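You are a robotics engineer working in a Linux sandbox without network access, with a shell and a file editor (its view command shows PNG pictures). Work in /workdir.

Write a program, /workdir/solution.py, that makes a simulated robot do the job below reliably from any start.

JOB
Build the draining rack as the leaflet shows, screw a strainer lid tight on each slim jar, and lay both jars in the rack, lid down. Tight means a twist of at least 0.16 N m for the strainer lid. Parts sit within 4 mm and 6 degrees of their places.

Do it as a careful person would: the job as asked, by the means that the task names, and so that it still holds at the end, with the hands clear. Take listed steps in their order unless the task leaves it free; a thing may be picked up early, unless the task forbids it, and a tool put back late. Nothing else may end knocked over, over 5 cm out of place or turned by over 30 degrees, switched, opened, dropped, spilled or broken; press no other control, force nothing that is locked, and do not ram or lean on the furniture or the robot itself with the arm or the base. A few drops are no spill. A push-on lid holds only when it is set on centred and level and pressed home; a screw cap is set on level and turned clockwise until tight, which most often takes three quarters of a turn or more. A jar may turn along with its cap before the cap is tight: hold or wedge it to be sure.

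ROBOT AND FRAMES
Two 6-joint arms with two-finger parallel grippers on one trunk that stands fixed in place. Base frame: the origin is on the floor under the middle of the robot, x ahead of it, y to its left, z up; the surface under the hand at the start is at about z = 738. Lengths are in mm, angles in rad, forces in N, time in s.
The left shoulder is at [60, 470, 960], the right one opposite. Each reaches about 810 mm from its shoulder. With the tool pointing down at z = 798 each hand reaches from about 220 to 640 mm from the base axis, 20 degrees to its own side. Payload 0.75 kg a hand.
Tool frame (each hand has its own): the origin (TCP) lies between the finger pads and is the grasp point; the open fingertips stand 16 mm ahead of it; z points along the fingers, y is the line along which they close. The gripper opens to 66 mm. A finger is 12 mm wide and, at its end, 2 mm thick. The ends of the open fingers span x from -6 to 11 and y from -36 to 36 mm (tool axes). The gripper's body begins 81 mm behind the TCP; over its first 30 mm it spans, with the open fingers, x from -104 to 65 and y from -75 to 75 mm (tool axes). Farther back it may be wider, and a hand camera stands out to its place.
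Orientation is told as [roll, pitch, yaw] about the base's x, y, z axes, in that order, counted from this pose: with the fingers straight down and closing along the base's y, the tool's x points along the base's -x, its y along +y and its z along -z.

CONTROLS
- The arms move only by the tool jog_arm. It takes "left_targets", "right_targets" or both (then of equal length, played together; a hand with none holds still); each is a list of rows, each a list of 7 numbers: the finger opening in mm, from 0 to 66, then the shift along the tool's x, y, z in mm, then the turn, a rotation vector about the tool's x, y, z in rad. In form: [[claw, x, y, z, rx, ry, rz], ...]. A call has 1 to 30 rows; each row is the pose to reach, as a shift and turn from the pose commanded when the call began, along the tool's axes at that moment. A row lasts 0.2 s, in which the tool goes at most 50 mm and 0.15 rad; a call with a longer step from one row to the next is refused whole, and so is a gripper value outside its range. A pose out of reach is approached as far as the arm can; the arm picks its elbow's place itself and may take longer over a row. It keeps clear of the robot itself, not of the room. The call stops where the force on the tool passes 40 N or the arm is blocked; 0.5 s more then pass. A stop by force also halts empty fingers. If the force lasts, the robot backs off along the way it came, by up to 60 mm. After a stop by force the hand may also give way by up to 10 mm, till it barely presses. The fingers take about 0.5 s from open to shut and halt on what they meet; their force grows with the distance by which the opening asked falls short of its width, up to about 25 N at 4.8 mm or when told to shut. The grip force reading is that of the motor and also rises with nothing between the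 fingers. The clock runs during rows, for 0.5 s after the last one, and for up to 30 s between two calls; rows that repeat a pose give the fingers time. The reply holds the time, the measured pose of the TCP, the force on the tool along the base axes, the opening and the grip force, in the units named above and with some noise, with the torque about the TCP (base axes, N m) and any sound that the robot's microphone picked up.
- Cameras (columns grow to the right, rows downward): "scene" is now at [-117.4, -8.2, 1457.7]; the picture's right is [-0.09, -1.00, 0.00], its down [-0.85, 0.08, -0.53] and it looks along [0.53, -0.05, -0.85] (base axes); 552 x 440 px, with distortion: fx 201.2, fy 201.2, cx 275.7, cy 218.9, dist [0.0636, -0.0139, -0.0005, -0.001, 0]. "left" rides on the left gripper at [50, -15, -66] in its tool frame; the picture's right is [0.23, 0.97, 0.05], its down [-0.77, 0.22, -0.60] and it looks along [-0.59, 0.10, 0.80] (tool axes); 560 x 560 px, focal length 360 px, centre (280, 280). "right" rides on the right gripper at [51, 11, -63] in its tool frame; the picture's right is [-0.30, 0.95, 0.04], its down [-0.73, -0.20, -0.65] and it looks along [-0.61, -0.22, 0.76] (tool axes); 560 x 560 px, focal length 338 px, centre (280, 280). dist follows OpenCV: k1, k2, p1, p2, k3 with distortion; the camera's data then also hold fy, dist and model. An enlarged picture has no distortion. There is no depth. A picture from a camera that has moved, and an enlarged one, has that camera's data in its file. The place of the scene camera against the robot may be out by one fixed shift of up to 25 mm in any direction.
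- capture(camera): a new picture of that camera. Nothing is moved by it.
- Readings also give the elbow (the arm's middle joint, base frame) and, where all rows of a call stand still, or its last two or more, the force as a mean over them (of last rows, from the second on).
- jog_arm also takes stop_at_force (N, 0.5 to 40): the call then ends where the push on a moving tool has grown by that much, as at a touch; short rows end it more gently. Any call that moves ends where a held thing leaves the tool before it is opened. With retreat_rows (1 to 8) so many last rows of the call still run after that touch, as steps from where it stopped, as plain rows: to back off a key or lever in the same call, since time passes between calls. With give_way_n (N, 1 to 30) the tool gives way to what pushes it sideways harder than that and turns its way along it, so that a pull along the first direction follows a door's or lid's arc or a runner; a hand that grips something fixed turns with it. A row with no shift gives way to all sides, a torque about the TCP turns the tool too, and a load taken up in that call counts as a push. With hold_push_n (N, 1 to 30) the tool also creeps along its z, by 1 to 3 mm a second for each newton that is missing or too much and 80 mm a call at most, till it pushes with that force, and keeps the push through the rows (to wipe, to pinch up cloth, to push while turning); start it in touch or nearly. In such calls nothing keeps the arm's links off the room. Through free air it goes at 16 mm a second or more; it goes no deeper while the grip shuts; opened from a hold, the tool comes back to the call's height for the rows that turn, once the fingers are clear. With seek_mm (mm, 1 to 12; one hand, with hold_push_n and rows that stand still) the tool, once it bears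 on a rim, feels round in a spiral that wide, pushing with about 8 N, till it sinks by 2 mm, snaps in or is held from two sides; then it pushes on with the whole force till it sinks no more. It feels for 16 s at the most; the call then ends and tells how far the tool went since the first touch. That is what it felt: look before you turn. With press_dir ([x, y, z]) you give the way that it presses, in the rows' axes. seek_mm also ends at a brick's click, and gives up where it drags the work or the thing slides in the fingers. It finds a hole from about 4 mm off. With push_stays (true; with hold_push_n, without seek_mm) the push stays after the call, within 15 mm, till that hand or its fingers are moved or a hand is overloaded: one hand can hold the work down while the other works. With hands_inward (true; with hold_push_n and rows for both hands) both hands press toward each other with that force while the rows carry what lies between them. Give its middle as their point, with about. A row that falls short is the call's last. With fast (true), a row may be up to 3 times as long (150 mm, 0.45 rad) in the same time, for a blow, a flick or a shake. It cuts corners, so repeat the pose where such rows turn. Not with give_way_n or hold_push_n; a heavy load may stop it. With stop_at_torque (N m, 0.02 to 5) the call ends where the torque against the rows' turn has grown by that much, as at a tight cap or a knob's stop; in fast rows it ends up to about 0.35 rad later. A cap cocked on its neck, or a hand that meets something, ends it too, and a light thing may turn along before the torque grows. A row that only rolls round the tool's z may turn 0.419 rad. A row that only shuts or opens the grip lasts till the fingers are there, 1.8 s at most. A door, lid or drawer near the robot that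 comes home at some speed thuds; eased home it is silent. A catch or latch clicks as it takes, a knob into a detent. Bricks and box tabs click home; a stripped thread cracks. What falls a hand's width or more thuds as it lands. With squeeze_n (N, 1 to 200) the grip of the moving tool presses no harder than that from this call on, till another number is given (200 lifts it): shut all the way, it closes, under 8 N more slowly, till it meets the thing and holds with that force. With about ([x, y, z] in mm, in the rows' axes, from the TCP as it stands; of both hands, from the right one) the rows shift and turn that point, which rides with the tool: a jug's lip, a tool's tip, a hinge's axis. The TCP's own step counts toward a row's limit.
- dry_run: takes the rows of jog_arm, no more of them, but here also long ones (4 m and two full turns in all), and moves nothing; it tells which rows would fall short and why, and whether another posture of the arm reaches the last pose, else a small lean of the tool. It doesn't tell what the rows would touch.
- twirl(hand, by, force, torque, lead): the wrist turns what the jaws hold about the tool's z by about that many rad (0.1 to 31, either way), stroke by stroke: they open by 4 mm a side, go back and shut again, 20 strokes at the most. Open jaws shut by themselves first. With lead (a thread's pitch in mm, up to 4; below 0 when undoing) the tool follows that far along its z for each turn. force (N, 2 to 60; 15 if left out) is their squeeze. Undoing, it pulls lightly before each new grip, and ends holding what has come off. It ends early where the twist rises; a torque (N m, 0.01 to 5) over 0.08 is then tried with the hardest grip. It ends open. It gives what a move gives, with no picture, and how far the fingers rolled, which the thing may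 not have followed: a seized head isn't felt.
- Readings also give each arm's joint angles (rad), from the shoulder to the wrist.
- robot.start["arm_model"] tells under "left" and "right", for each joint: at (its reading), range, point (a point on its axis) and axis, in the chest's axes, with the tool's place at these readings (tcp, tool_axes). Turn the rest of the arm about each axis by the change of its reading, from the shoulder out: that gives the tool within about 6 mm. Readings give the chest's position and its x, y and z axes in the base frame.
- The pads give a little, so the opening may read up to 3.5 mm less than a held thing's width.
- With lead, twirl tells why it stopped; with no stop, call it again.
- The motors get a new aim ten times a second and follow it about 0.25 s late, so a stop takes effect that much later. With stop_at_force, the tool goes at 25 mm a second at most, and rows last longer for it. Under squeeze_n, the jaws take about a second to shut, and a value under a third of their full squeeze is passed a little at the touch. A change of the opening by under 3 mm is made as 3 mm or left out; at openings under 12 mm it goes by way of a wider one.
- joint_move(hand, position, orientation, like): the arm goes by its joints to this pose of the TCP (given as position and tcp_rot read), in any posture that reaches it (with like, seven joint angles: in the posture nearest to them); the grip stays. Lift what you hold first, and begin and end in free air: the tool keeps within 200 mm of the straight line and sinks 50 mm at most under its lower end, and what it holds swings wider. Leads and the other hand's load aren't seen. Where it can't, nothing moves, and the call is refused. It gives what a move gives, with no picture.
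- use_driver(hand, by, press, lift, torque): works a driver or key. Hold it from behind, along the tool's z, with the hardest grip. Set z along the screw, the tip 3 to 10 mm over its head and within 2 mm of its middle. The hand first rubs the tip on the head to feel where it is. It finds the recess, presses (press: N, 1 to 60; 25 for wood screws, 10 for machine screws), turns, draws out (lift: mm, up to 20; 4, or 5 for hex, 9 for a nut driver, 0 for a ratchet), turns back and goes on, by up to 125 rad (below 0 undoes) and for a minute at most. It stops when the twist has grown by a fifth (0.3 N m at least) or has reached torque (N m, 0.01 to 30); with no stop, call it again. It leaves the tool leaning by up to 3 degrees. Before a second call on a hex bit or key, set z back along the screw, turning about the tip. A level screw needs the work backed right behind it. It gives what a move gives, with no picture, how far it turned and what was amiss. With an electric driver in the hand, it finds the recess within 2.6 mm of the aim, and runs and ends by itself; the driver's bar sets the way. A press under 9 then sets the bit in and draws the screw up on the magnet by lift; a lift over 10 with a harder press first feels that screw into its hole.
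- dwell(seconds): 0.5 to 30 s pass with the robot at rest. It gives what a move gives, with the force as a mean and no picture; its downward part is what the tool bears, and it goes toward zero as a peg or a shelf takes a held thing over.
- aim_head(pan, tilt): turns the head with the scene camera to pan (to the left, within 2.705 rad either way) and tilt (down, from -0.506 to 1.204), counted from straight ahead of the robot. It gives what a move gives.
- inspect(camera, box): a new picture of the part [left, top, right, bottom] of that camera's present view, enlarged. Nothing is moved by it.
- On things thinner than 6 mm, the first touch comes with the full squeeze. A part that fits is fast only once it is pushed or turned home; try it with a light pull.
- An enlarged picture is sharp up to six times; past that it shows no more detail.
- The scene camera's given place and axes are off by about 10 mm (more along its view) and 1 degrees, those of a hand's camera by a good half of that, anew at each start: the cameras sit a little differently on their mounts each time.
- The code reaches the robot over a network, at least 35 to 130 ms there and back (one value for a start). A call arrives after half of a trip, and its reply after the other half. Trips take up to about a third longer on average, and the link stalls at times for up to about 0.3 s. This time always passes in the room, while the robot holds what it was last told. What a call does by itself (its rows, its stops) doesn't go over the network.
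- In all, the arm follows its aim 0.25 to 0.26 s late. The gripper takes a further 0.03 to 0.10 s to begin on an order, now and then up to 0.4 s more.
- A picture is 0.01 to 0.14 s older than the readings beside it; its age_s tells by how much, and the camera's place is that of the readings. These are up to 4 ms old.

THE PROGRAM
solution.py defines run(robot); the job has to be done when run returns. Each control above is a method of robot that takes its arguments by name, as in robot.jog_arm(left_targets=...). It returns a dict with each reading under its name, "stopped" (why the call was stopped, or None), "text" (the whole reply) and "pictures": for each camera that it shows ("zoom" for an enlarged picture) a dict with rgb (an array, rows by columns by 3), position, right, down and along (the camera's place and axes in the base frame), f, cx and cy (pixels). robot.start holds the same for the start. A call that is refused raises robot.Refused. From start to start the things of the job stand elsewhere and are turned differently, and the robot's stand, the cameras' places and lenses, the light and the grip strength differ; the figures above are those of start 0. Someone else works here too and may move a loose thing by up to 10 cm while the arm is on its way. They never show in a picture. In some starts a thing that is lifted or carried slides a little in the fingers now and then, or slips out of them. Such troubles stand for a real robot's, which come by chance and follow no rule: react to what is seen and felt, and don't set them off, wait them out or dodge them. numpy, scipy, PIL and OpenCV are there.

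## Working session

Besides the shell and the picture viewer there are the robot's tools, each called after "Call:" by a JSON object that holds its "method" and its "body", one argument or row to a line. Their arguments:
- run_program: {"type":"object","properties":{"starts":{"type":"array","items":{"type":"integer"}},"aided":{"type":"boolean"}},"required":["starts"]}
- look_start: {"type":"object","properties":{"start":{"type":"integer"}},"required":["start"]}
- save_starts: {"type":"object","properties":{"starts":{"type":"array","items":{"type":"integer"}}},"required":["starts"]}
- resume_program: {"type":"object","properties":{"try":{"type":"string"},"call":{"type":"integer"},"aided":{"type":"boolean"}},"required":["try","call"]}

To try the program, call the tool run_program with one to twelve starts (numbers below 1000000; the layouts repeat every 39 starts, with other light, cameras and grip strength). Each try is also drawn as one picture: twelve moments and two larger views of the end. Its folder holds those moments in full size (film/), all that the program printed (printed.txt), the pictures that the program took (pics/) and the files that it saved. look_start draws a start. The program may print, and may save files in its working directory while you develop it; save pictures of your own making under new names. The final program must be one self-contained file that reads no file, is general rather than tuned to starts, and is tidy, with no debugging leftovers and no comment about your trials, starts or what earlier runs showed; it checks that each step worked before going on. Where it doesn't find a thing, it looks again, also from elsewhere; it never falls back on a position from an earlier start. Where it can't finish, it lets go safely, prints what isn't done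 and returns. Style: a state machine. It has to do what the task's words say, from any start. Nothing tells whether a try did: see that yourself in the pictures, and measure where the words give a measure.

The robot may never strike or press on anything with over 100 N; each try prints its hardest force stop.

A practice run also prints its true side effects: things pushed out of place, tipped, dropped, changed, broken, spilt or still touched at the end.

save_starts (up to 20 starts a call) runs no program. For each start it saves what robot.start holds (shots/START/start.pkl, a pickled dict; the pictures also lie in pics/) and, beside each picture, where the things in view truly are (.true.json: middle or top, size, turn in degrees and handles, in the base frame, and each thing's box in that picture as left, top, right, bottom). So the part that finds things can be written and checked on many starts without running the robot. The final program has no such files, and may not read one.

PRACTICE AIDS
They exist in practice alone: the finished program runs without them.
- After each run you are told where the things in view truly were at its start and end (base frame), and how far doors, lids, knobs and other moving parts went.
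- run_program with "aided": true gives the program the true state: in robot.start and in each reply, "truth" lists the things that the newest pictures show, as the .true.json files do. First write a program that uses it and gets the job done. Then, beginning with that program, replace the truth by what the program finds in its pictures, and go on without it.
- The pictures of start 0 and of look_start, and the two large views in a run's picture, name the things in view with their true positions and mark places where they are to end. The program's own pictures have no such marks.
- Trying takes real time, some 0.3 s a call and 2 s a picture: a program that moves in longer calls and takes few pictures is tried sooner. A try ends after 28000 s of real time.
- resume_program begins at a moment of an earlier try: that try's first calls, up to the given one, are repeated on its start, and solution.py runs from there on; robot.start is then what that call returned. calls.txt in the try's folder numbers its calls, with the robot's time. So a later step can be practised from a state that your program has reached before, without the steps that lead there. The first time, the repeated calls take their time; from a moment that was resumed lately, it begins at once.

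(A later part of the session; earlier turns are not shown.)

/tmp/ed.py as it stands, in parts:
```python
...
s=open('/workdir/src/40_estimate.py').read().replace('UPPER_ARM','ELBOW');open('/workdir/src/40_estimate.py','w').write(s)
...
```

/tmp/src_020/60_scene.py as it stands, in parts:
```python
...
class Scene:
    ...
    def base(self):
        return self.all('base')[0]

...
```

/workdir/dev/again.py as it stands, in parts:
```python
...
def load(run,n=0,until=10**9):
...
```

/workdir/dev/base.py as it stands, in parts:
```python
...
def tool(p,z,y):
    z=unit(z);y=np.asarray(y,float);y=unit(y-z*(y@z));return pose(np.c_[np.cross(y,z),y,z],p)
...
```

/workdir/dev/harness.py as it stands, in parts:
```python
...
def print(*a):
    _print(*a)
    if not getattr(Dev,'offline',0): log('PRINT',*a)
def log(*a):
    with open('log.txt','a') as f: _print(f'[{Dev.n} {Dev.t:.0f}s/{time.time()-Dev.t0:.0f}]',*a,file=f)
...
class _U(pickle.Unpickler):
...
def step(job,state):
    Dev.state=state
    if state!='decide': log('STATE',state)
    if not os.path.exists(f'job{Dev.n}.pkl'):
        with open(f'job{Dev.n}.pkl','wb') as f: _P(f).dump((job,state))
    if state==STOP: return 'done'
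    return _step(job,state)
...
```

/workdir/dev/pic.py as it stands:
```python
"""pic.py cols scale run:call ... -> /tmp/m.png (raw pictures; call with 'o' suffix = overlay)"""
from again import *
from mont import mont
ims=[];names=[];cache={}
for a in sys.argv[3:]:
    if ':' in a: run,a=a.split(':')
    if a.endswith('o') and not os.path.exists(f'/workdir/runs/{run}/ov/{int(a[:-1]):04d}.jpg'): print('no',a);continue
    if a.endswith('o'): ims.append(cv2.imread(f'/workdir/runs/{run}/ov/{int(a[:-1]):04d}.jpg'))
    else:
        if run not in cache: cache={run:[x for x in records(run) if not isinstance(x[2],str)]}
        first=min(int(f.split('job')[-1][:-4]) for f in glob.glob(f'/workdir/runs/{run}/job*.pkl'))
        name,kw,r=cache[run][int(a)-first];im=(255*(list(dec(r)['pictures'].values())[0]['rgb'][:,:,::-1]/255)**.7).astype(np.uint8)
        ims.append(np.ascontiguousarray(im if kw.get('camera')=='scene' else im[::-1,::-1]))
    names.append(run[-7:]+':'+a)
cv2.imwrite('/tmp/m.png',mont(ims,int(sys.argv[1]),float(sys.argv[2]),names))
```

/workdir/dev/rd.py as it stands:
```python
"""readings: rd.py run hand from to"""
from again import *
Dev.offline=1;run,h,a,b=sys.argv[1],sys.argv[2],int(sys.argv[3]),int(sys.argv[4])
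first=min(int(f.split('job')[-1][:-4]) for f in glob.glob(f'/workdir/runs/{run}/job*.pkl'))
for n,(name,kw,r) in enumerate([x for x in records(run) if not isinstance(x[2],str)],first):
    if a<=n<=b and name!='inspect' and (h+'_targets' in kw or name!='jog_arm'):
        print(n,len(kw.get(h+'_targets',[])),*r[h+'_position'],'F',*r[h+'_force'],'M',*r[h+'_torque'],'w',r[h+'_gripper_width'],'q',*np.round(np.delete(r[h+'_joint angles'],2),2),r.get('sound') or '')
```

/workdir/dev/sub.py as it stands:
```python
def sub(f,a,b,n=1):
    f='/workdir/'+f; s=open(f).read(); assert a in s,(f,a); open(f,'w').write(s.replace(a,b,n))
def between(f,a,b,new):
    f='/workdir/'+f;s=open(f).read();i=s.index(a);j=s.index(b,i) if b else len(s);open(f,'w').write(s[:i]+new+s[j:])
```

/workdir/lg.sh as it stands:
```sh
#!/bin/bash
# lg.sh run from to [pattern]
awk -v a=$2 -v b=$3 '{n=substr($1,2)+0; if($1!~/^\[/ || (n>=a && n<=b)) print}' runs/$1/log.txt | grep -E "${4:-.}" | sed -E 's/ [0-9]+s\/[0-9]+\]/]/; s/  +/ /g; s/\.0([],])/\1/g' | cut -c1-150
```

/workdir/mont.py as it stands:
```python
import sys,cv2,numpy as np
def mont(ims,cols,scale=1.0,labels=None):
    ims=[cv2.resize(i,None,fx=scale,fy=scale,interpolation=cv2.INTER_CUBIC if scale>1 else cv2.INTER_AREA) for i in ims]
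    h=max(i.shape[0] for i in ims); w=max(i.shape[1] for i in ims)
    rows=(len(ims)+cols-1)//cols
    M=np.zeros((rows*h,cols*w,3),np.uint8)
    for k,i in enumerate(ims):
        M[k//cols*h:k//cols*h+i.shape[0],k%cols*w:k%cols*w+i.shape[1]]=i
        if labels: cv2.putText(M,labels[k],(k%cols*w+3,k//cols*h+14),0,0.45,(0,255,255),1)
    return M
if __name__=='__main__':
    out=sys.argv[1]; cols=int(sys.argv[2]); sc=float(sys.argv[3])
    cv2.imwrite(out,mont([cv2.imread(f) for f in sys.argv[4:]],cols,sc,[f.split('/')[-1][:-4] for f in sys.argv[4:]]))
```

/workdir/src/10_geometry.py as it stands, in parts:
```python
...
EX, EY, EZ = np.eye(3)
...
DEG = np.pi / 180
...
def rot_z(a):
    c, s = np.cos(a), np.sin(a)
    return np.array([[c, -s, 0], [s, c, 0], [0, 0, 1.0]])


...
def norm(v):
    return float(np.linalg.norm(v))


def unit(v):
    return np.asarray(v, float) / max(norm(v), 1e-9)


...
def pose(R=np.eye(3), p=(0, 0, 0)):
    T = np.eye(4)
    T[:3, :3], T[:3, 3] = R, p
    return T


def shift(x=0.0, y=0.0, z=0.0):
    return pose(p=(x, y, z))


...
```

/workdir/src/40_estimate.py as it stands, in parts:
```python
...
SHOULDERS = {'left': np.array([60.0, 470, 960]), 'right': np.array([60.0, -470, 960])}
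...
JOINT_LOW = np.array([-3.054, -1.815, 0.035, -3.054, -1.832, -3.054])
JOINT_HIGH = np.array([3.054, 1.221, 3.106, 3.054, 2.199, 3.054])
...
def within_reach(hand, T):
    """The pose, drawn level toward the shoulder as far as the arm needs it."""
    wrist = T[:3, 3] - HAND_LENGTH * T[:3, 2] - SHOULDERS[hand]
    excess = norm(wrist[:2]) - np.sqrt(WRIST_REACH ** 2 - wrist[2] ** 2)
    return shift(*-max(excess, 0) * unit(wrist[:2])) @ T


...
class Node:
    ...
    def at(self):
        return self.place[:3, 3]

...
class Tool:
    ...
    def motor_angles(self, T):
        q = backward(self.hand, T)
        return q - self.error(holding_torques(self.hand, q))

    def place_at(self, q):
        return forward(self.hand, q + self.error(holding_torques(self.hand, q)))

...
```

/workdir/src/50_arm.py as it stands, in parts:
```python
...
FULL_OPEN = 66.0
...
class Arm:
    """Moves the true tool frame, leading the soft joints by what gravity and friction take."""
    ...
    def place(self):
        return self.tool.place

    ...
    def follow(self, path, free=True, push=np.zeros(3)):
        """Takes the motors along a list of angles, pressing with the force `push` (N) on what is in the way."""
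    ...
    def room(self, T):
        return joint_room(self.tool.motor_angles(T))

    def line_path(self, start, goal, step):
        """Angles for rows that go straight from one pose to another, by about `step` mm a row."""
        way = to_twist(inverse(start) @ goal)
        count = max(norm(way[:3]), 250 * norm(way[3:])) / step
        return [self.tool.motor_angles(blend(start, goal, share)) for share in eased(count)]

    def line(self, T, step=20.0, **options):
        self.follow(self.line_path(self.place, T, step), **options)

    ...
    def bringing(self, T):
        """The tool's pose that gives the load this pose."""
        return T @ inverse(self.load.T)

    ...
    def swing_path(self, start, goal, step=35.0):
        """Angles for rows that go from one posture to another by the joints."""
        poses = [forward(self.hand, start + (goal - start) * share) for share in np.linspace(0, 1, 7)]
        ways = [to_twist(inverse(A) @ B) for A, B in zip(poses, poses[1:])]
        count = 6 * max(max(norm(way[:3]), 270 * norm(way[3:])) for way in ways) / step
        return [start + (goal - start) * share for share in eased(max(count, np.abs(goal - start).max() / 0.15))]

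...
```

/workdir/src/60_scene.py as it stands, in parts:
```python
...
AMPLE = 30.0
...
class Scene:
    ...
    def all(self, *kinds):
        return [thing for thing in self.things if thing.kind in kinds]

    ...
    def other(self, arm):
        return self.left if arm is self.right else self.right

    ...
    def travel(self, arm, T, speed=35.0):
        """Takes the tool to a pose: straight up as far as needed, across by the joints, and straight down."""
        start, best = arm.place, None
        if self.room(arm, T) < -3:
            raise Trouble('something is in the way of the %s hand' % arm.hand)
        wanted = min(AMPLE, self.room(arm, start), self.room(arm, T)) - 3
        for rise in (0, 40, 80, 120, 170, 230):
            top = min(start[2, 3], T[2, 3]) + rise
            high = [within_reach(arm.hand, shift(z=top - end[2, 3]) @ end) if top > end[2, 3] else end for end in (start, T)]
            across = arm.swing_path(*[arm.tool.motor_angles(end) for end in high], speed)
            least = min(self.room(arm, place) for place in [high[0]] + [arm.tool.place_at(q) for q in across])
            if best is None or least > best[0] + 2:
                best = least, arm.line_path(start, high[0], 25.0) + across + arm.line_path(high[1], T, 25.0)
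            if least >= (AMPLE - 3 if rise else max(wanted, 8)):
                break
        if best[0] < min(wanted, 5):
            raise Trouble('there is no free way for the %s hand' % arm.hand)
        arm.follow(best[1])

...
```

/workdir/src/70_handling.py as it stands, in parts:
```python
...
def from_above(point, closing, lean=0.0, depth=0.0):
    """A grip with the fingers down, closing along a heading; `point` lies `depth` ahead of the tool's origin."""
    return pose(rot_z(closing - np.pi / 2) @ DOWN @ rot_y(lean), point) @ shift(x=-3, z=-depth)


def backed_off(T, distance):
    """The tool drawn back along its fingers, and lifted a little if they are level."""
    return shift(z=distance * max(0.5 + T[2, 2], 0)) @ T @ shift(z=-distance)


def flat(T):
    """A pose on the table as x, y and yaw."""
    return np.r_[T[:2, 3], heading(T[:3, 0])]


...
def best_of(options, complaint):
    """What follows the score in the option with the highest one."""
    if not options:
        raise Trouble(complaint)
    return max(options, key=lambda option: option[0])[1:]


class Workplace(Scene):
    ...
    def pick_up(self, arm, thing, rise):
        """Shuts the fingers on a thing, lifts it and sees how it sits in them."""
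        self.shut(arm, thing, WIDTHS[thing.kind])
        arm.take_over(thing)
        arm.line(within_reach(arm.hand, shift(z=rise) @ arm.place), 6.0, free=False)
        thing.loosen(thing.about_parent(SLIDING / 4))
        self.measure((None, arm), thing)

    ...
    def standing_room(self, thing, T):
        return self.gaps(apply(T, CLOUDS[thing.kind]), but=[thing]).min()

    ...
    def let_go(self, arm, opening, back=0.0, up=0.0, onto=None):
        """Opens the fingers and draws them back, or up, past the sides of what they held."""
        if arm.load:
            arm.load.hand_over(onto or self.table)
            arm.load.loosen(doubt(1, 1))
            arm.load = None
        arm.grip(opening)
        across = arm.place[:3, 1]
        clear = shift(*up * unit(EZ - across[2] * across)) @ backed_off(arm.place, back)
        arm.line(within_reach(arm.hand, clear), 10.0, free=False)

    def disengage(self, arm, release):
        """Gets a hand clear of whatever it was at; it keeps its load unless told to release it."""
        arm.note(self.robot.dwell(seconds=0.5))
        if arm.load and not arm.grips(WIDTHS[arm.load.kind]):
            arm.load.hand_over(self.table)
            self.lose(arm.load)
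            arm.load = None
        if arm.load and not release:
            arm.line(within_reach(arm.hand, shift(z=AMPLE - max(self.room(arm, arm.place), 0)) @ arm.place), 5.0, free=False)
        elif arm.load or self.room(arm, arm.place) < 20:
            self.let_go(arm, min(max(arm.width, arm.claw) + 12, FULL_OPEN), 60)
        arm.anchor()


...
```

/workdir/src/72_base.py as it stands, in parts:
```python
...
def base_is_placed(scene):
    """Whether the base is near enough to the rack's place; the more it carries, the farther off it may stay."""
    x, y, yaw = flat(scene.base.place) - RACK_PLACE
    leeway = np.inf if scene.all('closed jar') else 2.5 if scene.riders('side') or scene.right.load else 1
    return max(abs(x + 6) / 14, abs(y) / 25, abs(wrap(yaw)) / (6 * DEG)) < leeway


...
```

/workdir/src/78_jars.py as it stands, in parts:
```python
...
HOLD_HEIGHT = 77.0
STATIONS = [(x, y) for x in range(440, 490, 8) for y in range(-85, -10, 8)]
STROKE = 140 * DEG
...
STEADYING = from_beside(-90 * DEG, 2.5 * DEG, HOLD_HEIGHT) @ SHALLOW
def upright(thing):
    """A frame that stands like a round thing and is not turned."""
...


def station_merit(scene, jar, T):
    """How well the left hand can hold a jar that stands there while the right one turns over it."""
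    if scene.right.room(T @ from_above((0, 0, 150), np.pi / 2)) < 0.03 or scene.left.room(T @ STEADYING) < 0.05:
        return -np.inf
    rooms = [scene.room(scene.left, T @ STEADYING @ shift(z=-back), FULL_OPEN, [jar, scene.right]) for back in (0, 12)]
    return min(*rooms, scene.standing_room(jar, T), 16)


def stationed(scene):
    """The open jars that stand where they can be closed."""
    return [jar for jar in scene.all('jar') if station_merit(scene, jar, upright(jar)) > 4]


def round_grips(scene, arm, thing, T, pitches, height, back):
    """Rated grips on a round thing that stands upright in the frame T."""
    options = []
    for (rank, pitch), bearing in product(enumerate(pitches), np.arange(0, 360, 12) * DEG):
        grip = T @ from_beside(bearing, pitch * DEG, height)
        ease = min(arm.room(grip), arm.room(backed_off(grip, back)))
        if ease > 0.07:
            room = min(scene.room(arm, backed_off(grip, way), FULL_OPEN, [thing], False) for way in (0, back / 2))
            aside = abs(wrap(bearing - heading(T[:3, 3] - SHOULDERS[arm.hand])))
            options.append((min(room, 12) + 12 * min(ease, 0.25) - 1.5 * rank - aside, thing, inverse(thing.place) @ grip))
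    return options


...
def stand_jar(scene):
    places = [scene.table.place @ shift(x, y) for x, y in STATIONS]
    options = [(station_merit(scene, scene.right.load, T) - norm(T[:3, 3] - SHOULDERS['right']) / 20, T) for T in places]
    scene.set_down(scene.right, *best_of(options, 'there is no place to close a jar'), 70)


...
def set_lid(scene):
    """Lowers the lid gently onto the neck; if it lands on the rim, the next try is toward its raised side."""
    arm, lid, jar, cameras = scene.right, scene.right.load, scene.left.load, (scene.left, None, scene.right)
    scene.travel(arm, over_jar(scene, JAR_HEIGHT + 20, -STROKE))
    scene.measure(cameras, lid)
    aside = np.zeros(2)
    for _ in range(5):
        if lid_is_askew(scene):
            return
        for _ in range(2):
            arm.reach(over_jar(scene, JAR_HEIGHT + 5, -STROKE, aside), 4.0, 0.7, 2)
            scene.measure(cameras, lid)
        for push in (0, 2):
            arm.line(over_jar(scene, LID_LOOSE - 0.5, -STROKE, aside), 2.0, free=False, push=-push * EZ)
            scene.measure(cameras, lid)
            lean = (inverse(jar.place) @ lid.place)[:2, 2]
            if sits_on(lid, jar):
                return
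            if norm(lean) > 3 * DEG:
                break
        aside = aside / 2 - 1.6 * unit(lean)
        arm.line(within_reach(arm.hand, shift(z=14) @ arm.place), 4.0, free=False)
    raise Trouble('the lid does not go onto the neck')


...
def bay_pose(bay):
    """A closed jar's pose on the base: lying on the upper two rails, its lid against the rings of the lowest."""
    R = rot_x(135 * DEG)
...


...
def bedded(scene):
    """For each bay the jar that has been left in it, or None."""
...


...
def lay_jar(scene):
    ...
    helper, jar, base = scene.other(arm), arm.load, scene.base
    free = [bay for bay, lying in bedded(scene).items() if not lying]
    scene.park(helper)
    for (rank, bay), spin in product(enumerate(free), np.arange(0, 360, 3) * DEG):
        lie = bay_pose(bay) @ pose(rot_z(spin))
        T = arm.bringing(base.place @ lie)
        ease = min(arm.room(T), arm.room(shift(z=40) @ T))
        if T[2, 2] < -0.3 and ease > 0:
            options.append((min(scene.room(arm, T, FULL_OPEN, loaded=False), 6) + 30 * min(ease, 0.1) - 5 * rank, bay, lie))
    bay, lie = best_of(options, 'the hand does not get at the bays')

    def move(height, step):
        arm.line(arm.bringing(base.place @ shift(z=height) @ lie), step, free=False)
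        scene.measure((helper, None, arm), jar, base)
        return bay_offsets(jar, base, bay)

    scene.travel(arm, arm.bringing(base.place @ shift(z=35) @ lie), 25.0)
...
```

View /tmp/m.png

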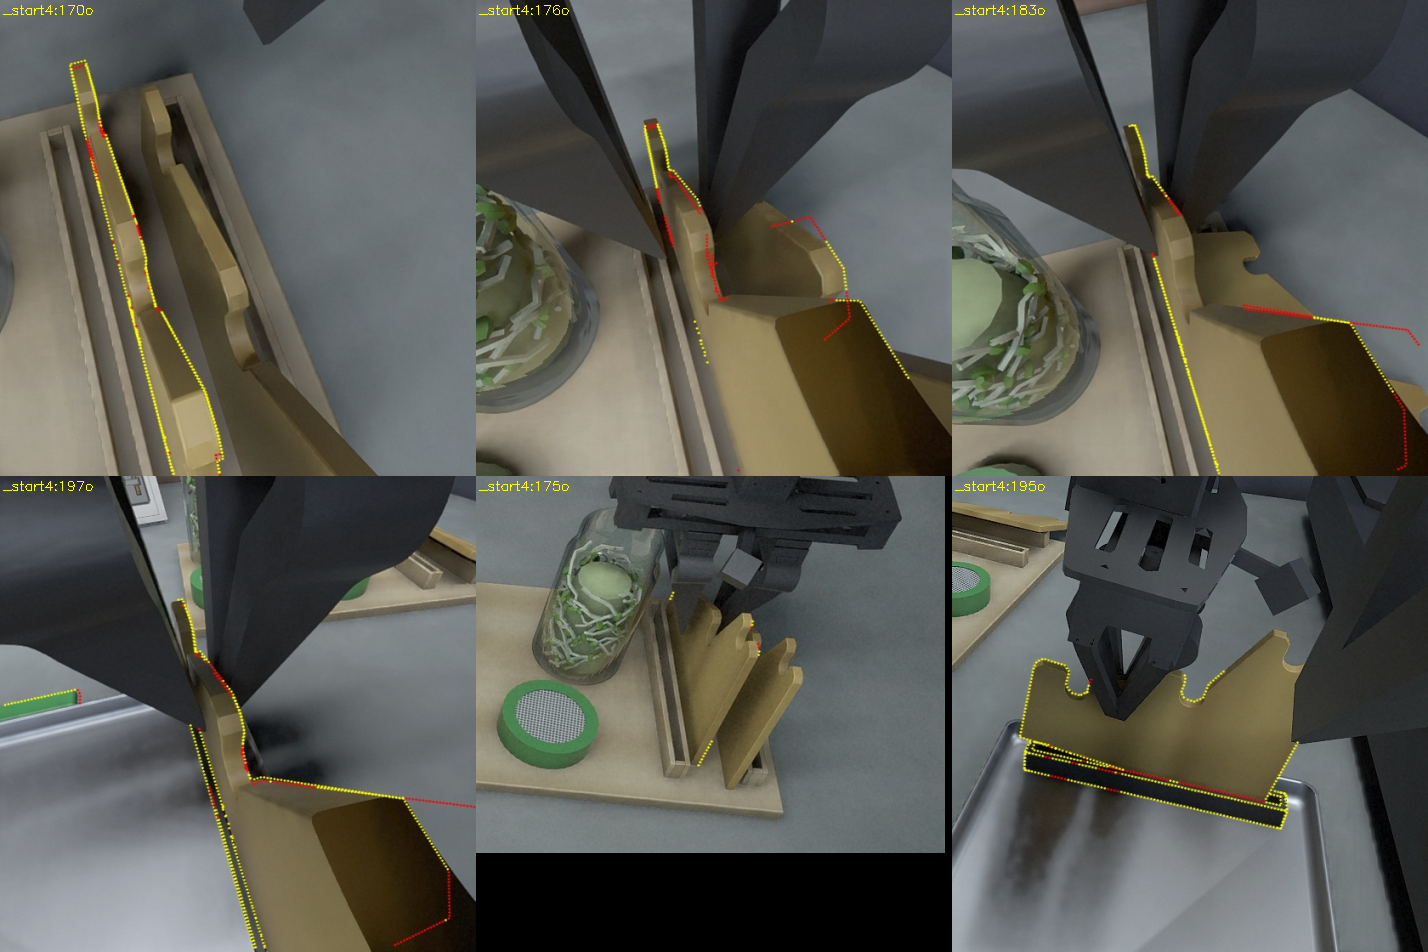

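```bash
cd /workdir && sed -i 's/        name,kw,r=cache\[run\]\[int(a)-first\];im=/        name,kw,r=cache[run][int(a)-first]\n        if not r.get("pictures"): print("no",a);continue\n        im=/' dev/pic.py; ./py dev/pic.py 4 0.65 021_start4:135 140 139 146 021_start5:162 161 169 021_start2:182 181 190 198o 201o; ./py dev/rd.py 021_start4 right 133 139; ./py dev/rd.py 021_start5 right 158 165;  ./py dev/rd.py 021_start2 right 178 186
```

```text
133 11 427.0 -389.7 841.4 F -3.5 -0.1 1.6 M -0.08 0.08 -0.11 w 12.5 q 0.34 0.14 2.29 -0.66 0.38 1.03 
136 3 428.2 -389.8 842.7 F 1.3 0.5 -3.1 M -0.01 0.0 0.02 w 12.5 q 0.33 0.14 2.28 -0.64 0.38 1.0 
137 3 428.1 -389.9 843.0 F 0.1 0.2 -0.7 M -0.16 0.14 -0.03 w 4.2 q 0.33 0.14 2.28 -0.63 0.38 0.99 
138 11 427.9 -390.0 878.6 F 1.3 0.7 -4.0 M 0.04 -0.15 0.08 w 4.2 q 0.33 0.04 2.25 -0.48 0.49 0.83 
158 3 575.1 -413.5 807.1 F 2.4 1.1 1.7 M 0.02 0.12 -0.02 w 12.9 q 0.12 0.91 0.98 -0.02 1.46 -0.1 
159 3 575.1 -413.5 807.1 F -1.6 -0.2 0.8 M 0.08 -0.03 0.04 w 3.8 q 0.12 0.91 0.98 -0.02 1.46 -0.11 
160 11 574.7 -413.8 839.6 F 1.7 -0.1 -4.4 M -0.02 -0.18 0.02 w 3.8 q 0.12 0.87 0.94 -0.02 1.54 -0.11 
163 30 296.7 -136.2 878.1 F 0.5 0.2 -0.2 M 0.0 -0.05 0.0 w 0.0 q 0.92 0.35 1.72 0.06 1.14 0.88 
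164 0 296.7 -136.2 878.1 F -0.9 0.3 -0.3 M -0.01 -0.09 -0.01 w 0.0 q 0.92 0.35 1.72 0.06 1.14 0.88 
165 3 296.5 -136.1 878.1 F -0.2 -0.7 -0.2 M -0.03 -0.08 0.02 w 11.9 q 0.92 0.35 1.72 0.06 1.14 0.88 
178 3 552.3 -400.0 803.6 F 7.1 1.6 -3.7 M -0.07 0.11 0.05 w 13.4 q 0.13 0.67 1.44 0.02 1.0 0.07 
179 3 552.4 -399.8 803.9 F 8.7 2.2 -1.3 M -0.09 0.15 0.0 w 4.0 q 0.13 0.67 1.44 0.02 0.99 0.07 
180 11 553.9 -400.0 841.7 F 2.0 0.6 -3.8 M 0.01 -0.16 -0.02 w 4.0 q 0.13 0.61 1.41 0.02 1.08 0.07 
183 30 331.2 12.3 957.0 F 0.4 1.0 1.1 M -0.1 0.14 0.01 w 4.0 q 1.09 0.68 0.9 -0.08 1.47 -1.65 
184 15 271.0 49.1 835.4 F 1.5 4.1 -0.2 M -0.14 0.05 -0.01 w 0.0 q 1.22 0.79 1.1 -0.11 1.14 -1.87 
185 0 271.1 49.1 835.4 F 2.0 4.1 0.6 M -0.14 0.02 -0.03 w 0.0 q 1.22 0.79 1.1 -0.11 1.14 -1.87 
186 3 270.5 48.1 835.5 F 1.1 1.5 0.4 M -0.17 0.02 -0.03 w 12.0 q 1.22 0.79 1.1 -0.11 1.15 -1.87 
```

View /tmp/m.png

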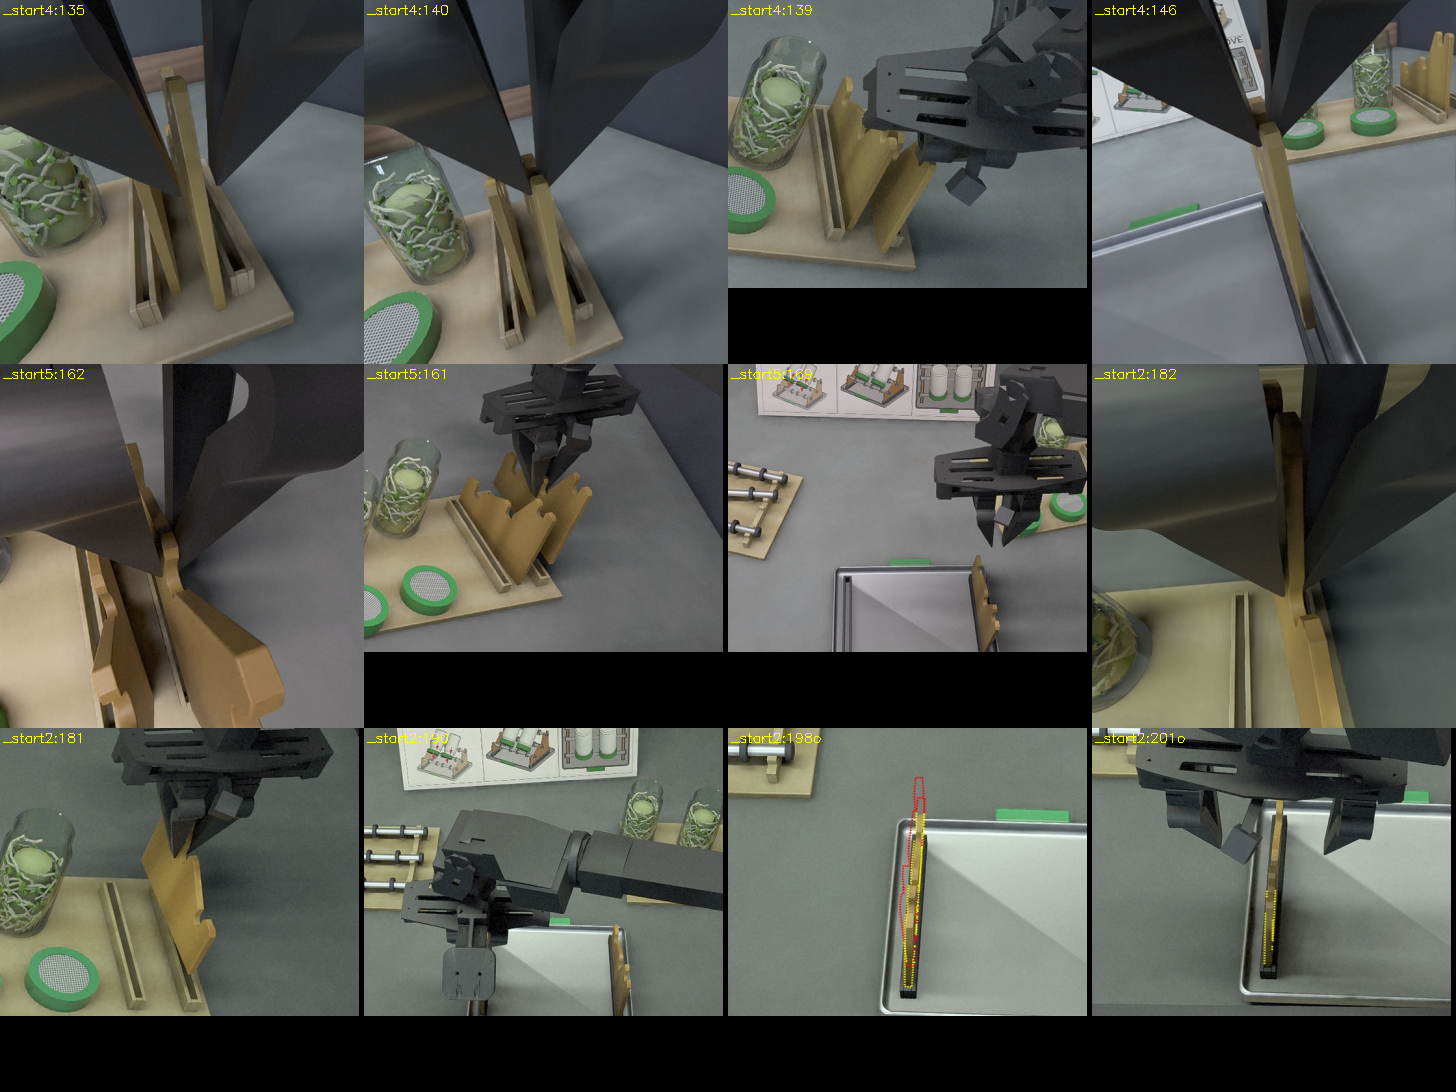

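```bash
cd /workdir && ./lg.sh 021_start3 590 630 'STATE|PRINT' | head; cat > /tmp/t.py <<'EOF'
from again import *
job,state=load('021_start9',449);sc=job.scene
print(flat(sc.base.place))
for jar in sc.all('jar'):
    T=upright(jar);print(jar.at,sc.right.room(T @ from_above((0, 0, 150), np.pi / 2)),sc.left.room(T@STEADYING),[sc.room(sc.left, T @ STEADYING @ shift(z=-back), FULL_OPEN, [jar, sc.right]) for back in (0, 12)],sc.standing_room(jar,T))
jar=min(sc.all('jar'),key=lambda j:j.at[0])
print('   ',*['%4d'%y for y in range(-125,-10,8)])
for x in range(424,500,8): print(x,*['%4.0f'%station_merit(sc,jar,sc.table.place@shift(x,y)) for y in range(-125,-10,8)])
import re
n=[int(l[1:].split()[0]) for l in open('/workdir/runs/021_start3/log.txt') if 'STATE take_closed' in l][0]
job,state=load('021_start3',n);sc=job.scene
f=Arm.follow
def g(s,path,**k):
    if s.hand=='right': print(np.array(path)[::3])
    return f(s,path,**k)
Arm.follow=g
job.step('take_closed_jar')
EOF
./py /tmp/t.py
```

```text
[599] STATE lay_jar
[623] STATE check
[626] STATE take_closed_jar
[627] PRINT take_closed_jar: the right arm cannot bend that way
[627] STATE recover
[629] STATE check
[300.51 -51.58   1.54]
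[ 551.15 -227.5   743.12] 0.45198211895266693 -0.3482864488137347 [np.float64(10.574953306849864), np.float64(9.566692736078288)] -0.9796014193460678
[466.13 -62.95 736.32] 0.22596524935855938 0.048316977952912676 [np.float64(21.21915351743837), np.float64(21.74119829211952)] 30.0
    -125 -117 -109 -101  -93  -85  -77  -69  -61  -53  -45  -37  -29  -21  -13
424 -inf -inf -inf   -1   -2   -2   -1   -3   -2   -2   -2   -1   -2   -2   -2
432 -inf -inf -inf -inf   -1    1   -0    3   -1   -1    3    3    3    3 -inf
440 -inf -inf -inf -inf -inf    3   -0    3   -1   -1    4   11   11 -inf -inf
448 -inf -inf -inf -inf -inf -inf    5    5    5    5    5   12 -inf -inf -inf
456 -inf -inf -inf -inf -inf -inf -inf   13   13   13   13 -inf -inf -inf -inf
464 -inf -inf -inf -inf -inf -inf -inf -inf   16   16 -inf -inf -inf -inf -inf
472 -inf -inf -inf -inf -inf -inf -inf -inf -inf -inf -inf -inf -inf -inf -inf
480 -inf -inf -inf -inf -inf -inf -inf -inf -inf -inf -inf -inf -inf -inf -inf
488 -inf -inf -inf -inf -inf -inf -inf -inf -inf -inf -inf -inf -inf -inf -inf
496 -inf -inf -inf -inf -inf -inf -inf -inf -inf -inf -inf -inf -inf -inf -inf
[[ 0.72  0.21  1.74  0.47  0.94 -1.17]
 [ 0.67  0.18  1.77  0.54  1.03 -1.25]
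 [ 0.52  0.15  1.96  0.8   1.11 -1.56]
 [ 0.37  0.13  2.16  1.06  1.19 -1.88]
 [ 0.23  0.1   2.36  1.32  1.27 -2.2 ]
 [ 0.08  0.07  2.56  1.58  1.35 -2.52]
 [-0.05  0.05  2.73  1.81  1.43 -2.8 ]
 [-0.07  0.08  2.76  1.85  1.45 -2.88]
 [-0.07  0.46  2.73  1.87  1.53  3.07]
 [-0.07  0.71  2.66  1.88  1.58  2.89]]
take_closed_jar: the right arm cannot bend that way
```

```bash
cd /workdir && cat > /tmp/t.py <<'EOF'
from again import *
job,state=load('021_start9',449);sc=job.scene
jar=min(sc.all('jar'),key=lambda j:j.at[0])
print(sc.left.tool.errors/DEG)
for x,y in ((466,-63),(450,-60),(450,-90),(440,-90),(450,-30)):
    T=sc.table.place@shift(x,y);print(x,y,sc.left.tool.motor_angles(T@STEADYING),sc.right.tool.motor_angles(T @ from_above((0, 0, 150), np.pi / 2)))
EOF
./py /tmp/t.py; sed -n '/^def from_beside/,/^STEADYING/p' src/78_jars.py
```

```text
[[-0.99 -0.67  0.26  4.24 -0.53 -1.45]
 [ 0.   -0.02 -0.01 -0.08 -0.26  0.  ]
 [ 0.   -0.    0.    0.    0.    0.  ]]
466 -63 [ 0.69  1.17  1.14  1.96  1.07 -2.39] [0.78 0.93 0.65 0.03 1.53 0.81]
450 -60 [ 0.71  1.13  1.24  2.    1.08 -2.45] [0.81 0.87 0.76 0.03 1.47 0.83]
450 -90 [ 0.75  1.19  1.1   2.    1.02 -2.39] [0.77 0.76 0.97 0.03 1.37 0.79]
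440 -90 [ 0.77  1.17  1.15  2.03  1.02 -2.43] [0.78 0.73 1.03 0.03 1.35 0.81]
450 -30 [ 0.66  1.09  1.35  1.99  1.14 -2.5 ] [0.84 1.07 0.38 0.03 1.65 0.87]
def from_beside(bearing, pitch, height):
    """A grip round an upright axis, the hand pointing along a bearing and pitched down, its camera below."""
    return pose(rot_z(bearing) @ rot_y(pitch - np.pi / 2) @ DOWN, (0, 0, height))


SHALLOW = shift(z=-7)  # keeps the fingertips off the rails' rings when the jar is laid down
STEADYING = from_beside(-90 * DEG, 2.5 * DEG, HOLD_HEIGHT) @ SHALLOW
```

```bash
cd /workdir && ./lg.sh 021_start2 455 505 'LID|SLID|STATE|carried' | awk 'NR<14||NR%3==0' | head -30; cat > /tmp/t.py <<'EOF'
from again import *
from again import _U
for run in ['020_start%d'%s for s in (0,1,6,7,8,9,10,11)]+['021_start%d'%s for s in (2,4,7)]:
  for n in [int(l[1:].split()[0]) for l in open(f'/workdir/runs/{run}/log.txt') if 'STATE lay_jar' in l][:2]:
    u=_U(open(f'/workdir/runs/{run}/job{n}.pkl','rb'));u.robot=None;job,state=u.load();scene=job.scene;scene.base=base=scene.all('base')[0]
    arm=scene.left if scene.left.load else scene.right;options=[];o=scene.other(arm)
    free = [bay for bay, lying in bedded(scene).items() if not lying]
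    for (rank, bay), spin in product(enumerate(free), np.arange(0, 360, 3) * DEG):
        lie = bay_pose(bay) @ pose(rot_z(spin))
        T = arm.bringing(base.place @ lie)
        ease = min(arm.room(T), arm.room(shift(z=40) @ T))
        if T[2, 2] < -0.3 and ease > 0:
            options.append((min(scene.room(arm, T, FULL_OPEN, [o],loaded=False), 6) + 30 * min(ease, 0.1) - 5 * rank, bay, T))
    bay,T=best_of(options,'')
    print(run[-7:],arm.hand[0],int(base.at[0]),bay,'spin %.0f'%(np.arcsin(T[:3,2]@base.place[:3,0])/DEG),arm.tool.motor_angles(T),[round(float(scene.room(arm,shift(z=h)@T,w,[o],False)),1) for h in (0,4) for w in (56,66)])
EOF
./py /tmp/t.py
```

```text
[455] carried lid [468, -47, 862] -> [468, -47, 852] -126.0 0
[456] LID [ 0.1 -0.68 111.87] [-0.32 0.06] M -0.03 -0.06 q6 -140 55.5
[460] LID [ 0.44 -0.3 112.41] [-0.35 -0.13] M -0.02 -0.03 q6 -140 55.5
[463] carried lid [468, -47, 852] -> [468, -48, 842] -126.0 0
[464] STATE screw_lid
[464] LID [ 0.19 0.03 101.3 ] [-0.04 0.03] M 0.01 -0.05 q6 -140 55.5
[465] LID [ 0.11 0.42 101.53] [-0.24 -0.32] M 0.0 -0.04 q6 -121 55.5
[466] LID [ 0.58 0.58 101.41] [-0.11 -0.06] M 0.01 0.07 q6 -101 55.5
[467] LID [ 0.35 0.44 101.07] [-0.25 -0.25] M 0.04 -0.01 q6 -82 55.5
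[468] LID [ 0.7 0.61 101. ] [-0.23 -0.08] M 0.03 -0.07 q6 -62 55.5
[469] LID [ 0.45 0.33 100.9 ] [-0.3 -0.08] M 0.0 -0.01 q6 -43 55.5
[470] LID [ 0.59 0.42 100.56] [-0.09 0.06] M 0.02 -0.05 q6 -23 55.4
[471] LID [ 0.4 0.38 100.16] [-0.17 -0.06] M 0.04 -0.07 q6 -3 55.4
[473] LID [ 0.45 0.6 99.63] [-0.26 -0.08] M 0.03 -0.05 q6 36 55.4
[476] LID [ -1.14 -1.49 100.76] [-0.06 0.02] M 0.06 -0.03 q6 95 55.4
[487] SLID lid [ 1.4 0.4 -10.7 0.3 -0.6 0. ]
[489] LID [-0.03 0.14 98.46] [0.05 0.21] M 0.02 -0.08 q6 -101 56.6
[492] LID [ 0.3 0.49 98.21] [-0.21 -0.03] M 0.04 0.0 q6 -41 56.6
[495] LID [ 0.04 0.04 97.21] [0.03 0.18] M 0.18 -0.28 q6 1 56.6
[498] LID [ 0. 0.27 97.69] [-0.1 0.04] M 0.32 -0.21 q6 11 56.6
[501] LID [-0.72 -0.45 97.61] [0.17 0.03] M 0.32 -0.21 q6 19 56.3
_start0 l 293 39.0 spin -10 [0.83 1.13 0.7  0.78 1.73 0.94] [1.6, 4.4, 4.4, 6.2]
_start0 r 293 -39.0 spin 3 [0.76 0.94 1.07 0.57 1.74 0.73] [8.3, 7.0, 10.8, 8.2]
_start1 l 299 39.0 spin -15 [0.81 1.15 0.67 0.8  1.7  0.88] [-0.4, 2.2, 1.9, 2.5]
_start1 r 299 -39.0 spin -0 [0.77 0.95 1.05 0.51 1.71 0.74] [8.1, 6.1, 10.5, 7.3]
_start6 l 306 39.0 spin -19 [0.83 1.13 0.71 0.76 1.64 0.79] [-1.7, 0.3, 0.6, 0.3]
_start7 l 301 39.0 spin -16 [0.85 1.16 0.67 0.72 1.68 0.85] [0.5, 1.3, 2.3, 2.2]
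_start7 r 301 -39.0 spin 3 [0.74 0.93 1.11 0.57 1.72 0.66] [9.0, 7.1, 11.1, 8.2]
_start8 l 292 39.0 spin -12 [0.83 1.11 0.77 0.8  1.66 0.84] [0.9, 4.9, 3.1, 5.5]
_start8 r 292 -39.0 spin 0 [0.76 0.98 1.02 0.55 1.79 0.71] [7.7, 6.1, 10.3, 7.3]
_start9 l 307 39.0 spin -13 [0.83 1.16 0.68 0.69 1.7  0.88] [-1.5, 1.6, 0.3, 3.2]
_start9 r 308 -39.0 spin 3 [0.73 1.08 0.84 0.6  1.82 0.74] [13.9, 10.2, 15.2, 11.2]
start10 l 303 39.0 spin -18 [0.83 1.12 0.72 0.78 1.69 0.81] [-1.3, 0.1, 0.1, 0.1]
start10 r 303 -39.0 spin -0 [0.75 0.96 1.02 0.54 1.81 0.73] [9.6, 7.0, 11.8, 8.0]
start11 l 292 39.0 spin -13 [0.85 1.12 0.71 0.73 1.72 0.9 ] [3.3, 4.9, 5.3, 6.3]
start11 r 293 -39.0 spin 1 [0.76 0.94 1.06 0.58 1.78 0.71] [8.1, 6.5, 10.3, 7.8]
_start2 l 300 39.0 spin -18 [0.81 1.13 0.73 0.76 1.66 0.87] [4.2, 4.4, 6.5, 6.0]
_start2 r 300 -39.0 spin -3 [0.76 1.   0.97 0.55 1.78 0.72] [11.3, 7.0, 12.8, 8.1]
_start4 l 286 39.0 spin -15 [0.84 1.   0.94 0.77 1.55 0.77] [7.0, 6.9, 9.2, 8.4]
_start4 r 286 -39.0 spin -3 [0.79 1.09 0.8  0.54 2.03 0.78] [10.5, 6.7, 12.1, 7.5]
_start7 l 302 39.0 spin -18 [0.83 1.14 0.71 0.75 1.66 0.83] [6.4, 6.3, 8.3, 7.6]
_start7 r 302 -39.0 spin -3 [0.75 1.   0.96 0.51 1.85 0.7 ] [11.6, 7.2, 13.0, 8.4]
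```

```bash
cd /workdir && cat > /tmp/e.py <<'EOF'
from sub import sub, between
f='src/50_arm.py'
sub(f,'''    def line(self, T''','''    def escape_path(self, start, goal, step):
        """Like a line's path, but the tool gives way where the arm's reach or a joint's range ends."""
        path = np.unwrap(self.line_path(start, within_reach(self.hand, goal), step), axis=0)
        return list(np.clip(path, np.minimum(JOINT_LOW + 0.04, path[0]), np.maximum(JOINT_HIGH - 0.04, path[0])))

    def withdraw(self, T, step):
        self.follow(self.escape_path(self.place, T, step), free=False)

    def line(self, T''')
f='src/60_scene.py'
between(f,"            high = [within_reach","            if least >= (AMPLE",'''            up, down = [arm.escape_path(end, shift(z=top - end[2, 3]) @ end, 25.0) if top > end[2, 3]
                        else [arm.tool.motor_angles(end)] for end in (start, T)]
            across = arm.swing_path(up[-1], down[-1], speed)
            least = min(self.room(arm, arm.tool.place_at(q)) for q in up[-1:] + across)
            if best is None or least > best[0] + 2:
                best = least, up + across + down[::-1]
''')
f='src/70_handling.py'
sub(f,"arm.line(within_reach(arm.hand, shift(z=rise) @ arm.place), 6.0, free=False)","arm.withdraw(shift(z=rise) @ arm.place, 6.0)")
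sub(f,"""        clear = shift(*up * unit(EZ - across[2] * across)) @ backed_off(arm.place, back)
        arm.line(within_reach(arm.hand, clear), 10.0, free=False)""","""        arm.withdraw(shift(*up * unit(EZ - across[2] * across)) @ backed_off(arm.place, back), 10.0)""")
sub(f,"arm.line(within_reach(arm.hand, shift(z=AMPLE - max(self.room(arm, arm.place), 0)) @ arm.place), 5.0, free=False)","arm.withdraw(shift(z=AMPLE - max(self.room(arm, arm.place), 0)) @ arm.place, 5.0)")
f='src/72_base.py'
sub(f,"[297.0,","[286.0,")
sub(f,"abs(x + 6) / 14","abs(x + 1) / 11")
f='src/78_jars.py'
sub(f,"arm.line(within_reach(arm.hand, shift(z=14) @ arm.place), 4.0, free=False)","arm.withdraw(shift(z=14) @ arm.place, 4.0)")
sub(f,"SHALLOW = shift(z=-7)","SHALLOW = shift(z=-2.5)")
sub(f,"for x in range(440, 490, 8) for y in range(-85, -10, 8)]","for x in range(420, 480, 6) for y in range(-96, -20, 8)]")
between(f,"def station_merit","def round_grips",'''def station_merit(scene, jar, T):
    """By how many mm a jar could stand off this place and still be held by the left hand while the right one turns over it."""
    reach = min(400 * (scene.left.room(T @ STEADYING) - 0.01), 80 * (scene.right.room(T @ from_above((0, 0, 150), np.pi / 2)) + 0.08))
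    if reach < 0:
        return -np.inf
    rooms = [scene.room(scene.left, T @ STEADYING @ shift(z=-back), FULL_OPEN, [jar, scene.right]) for back in (0, 12)]
    return min(*rooms, scene.standing_room(jar, T), reach)


def stationed(scene):
    """The open jars that stand where they can be closed."""
    return [jar for jar in scene.all('jar') if station_merit(scene, jar, upright(jar)) > 3]


''')
sub(f,"(station_merit(scene, scene.right.load, T) - norm(T[:3, 3] - SHOULDERS['right']) / 20, T)","(station_merit(scene, scene.right.load, T), T)")
sub(f,"min(scene.room(arm, T, FULL_OPEN, loaded=False), 6) + 30 * min(ease, 0.1)","min(scene.room(arm, T, loaded=False), 6) + 100 * min(ease, 0.045)")
EOF
./py /tmp/e.py; ./py dev/pic.py 3 0.9 020_start4:230 231 232 233 234 235 236 237 238 239 240 241 242 243 244 245 246 247; ./lg.sh 020_start4 200 260 'STATE|PRINT|LOST'
```

```text
no 234
no 236
no 238
no 241
no 244
no 245
[216] STATE check
[219] STATE take_side
[223] LOST side [ 484.41 -382.36 751.66]
[223] PRINT take_side: the side is not where it was
[223] STATE recover
[225] STATE check
[228] STATE search
[240] STATE take_side
[243] LOST side [ 483.65 -381.05 749.59]
[243] PRINT take_side: the side is not where it was
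[243] STATE recover
[245] STATE check
[248] STATE search
[260] STATE take_side
```

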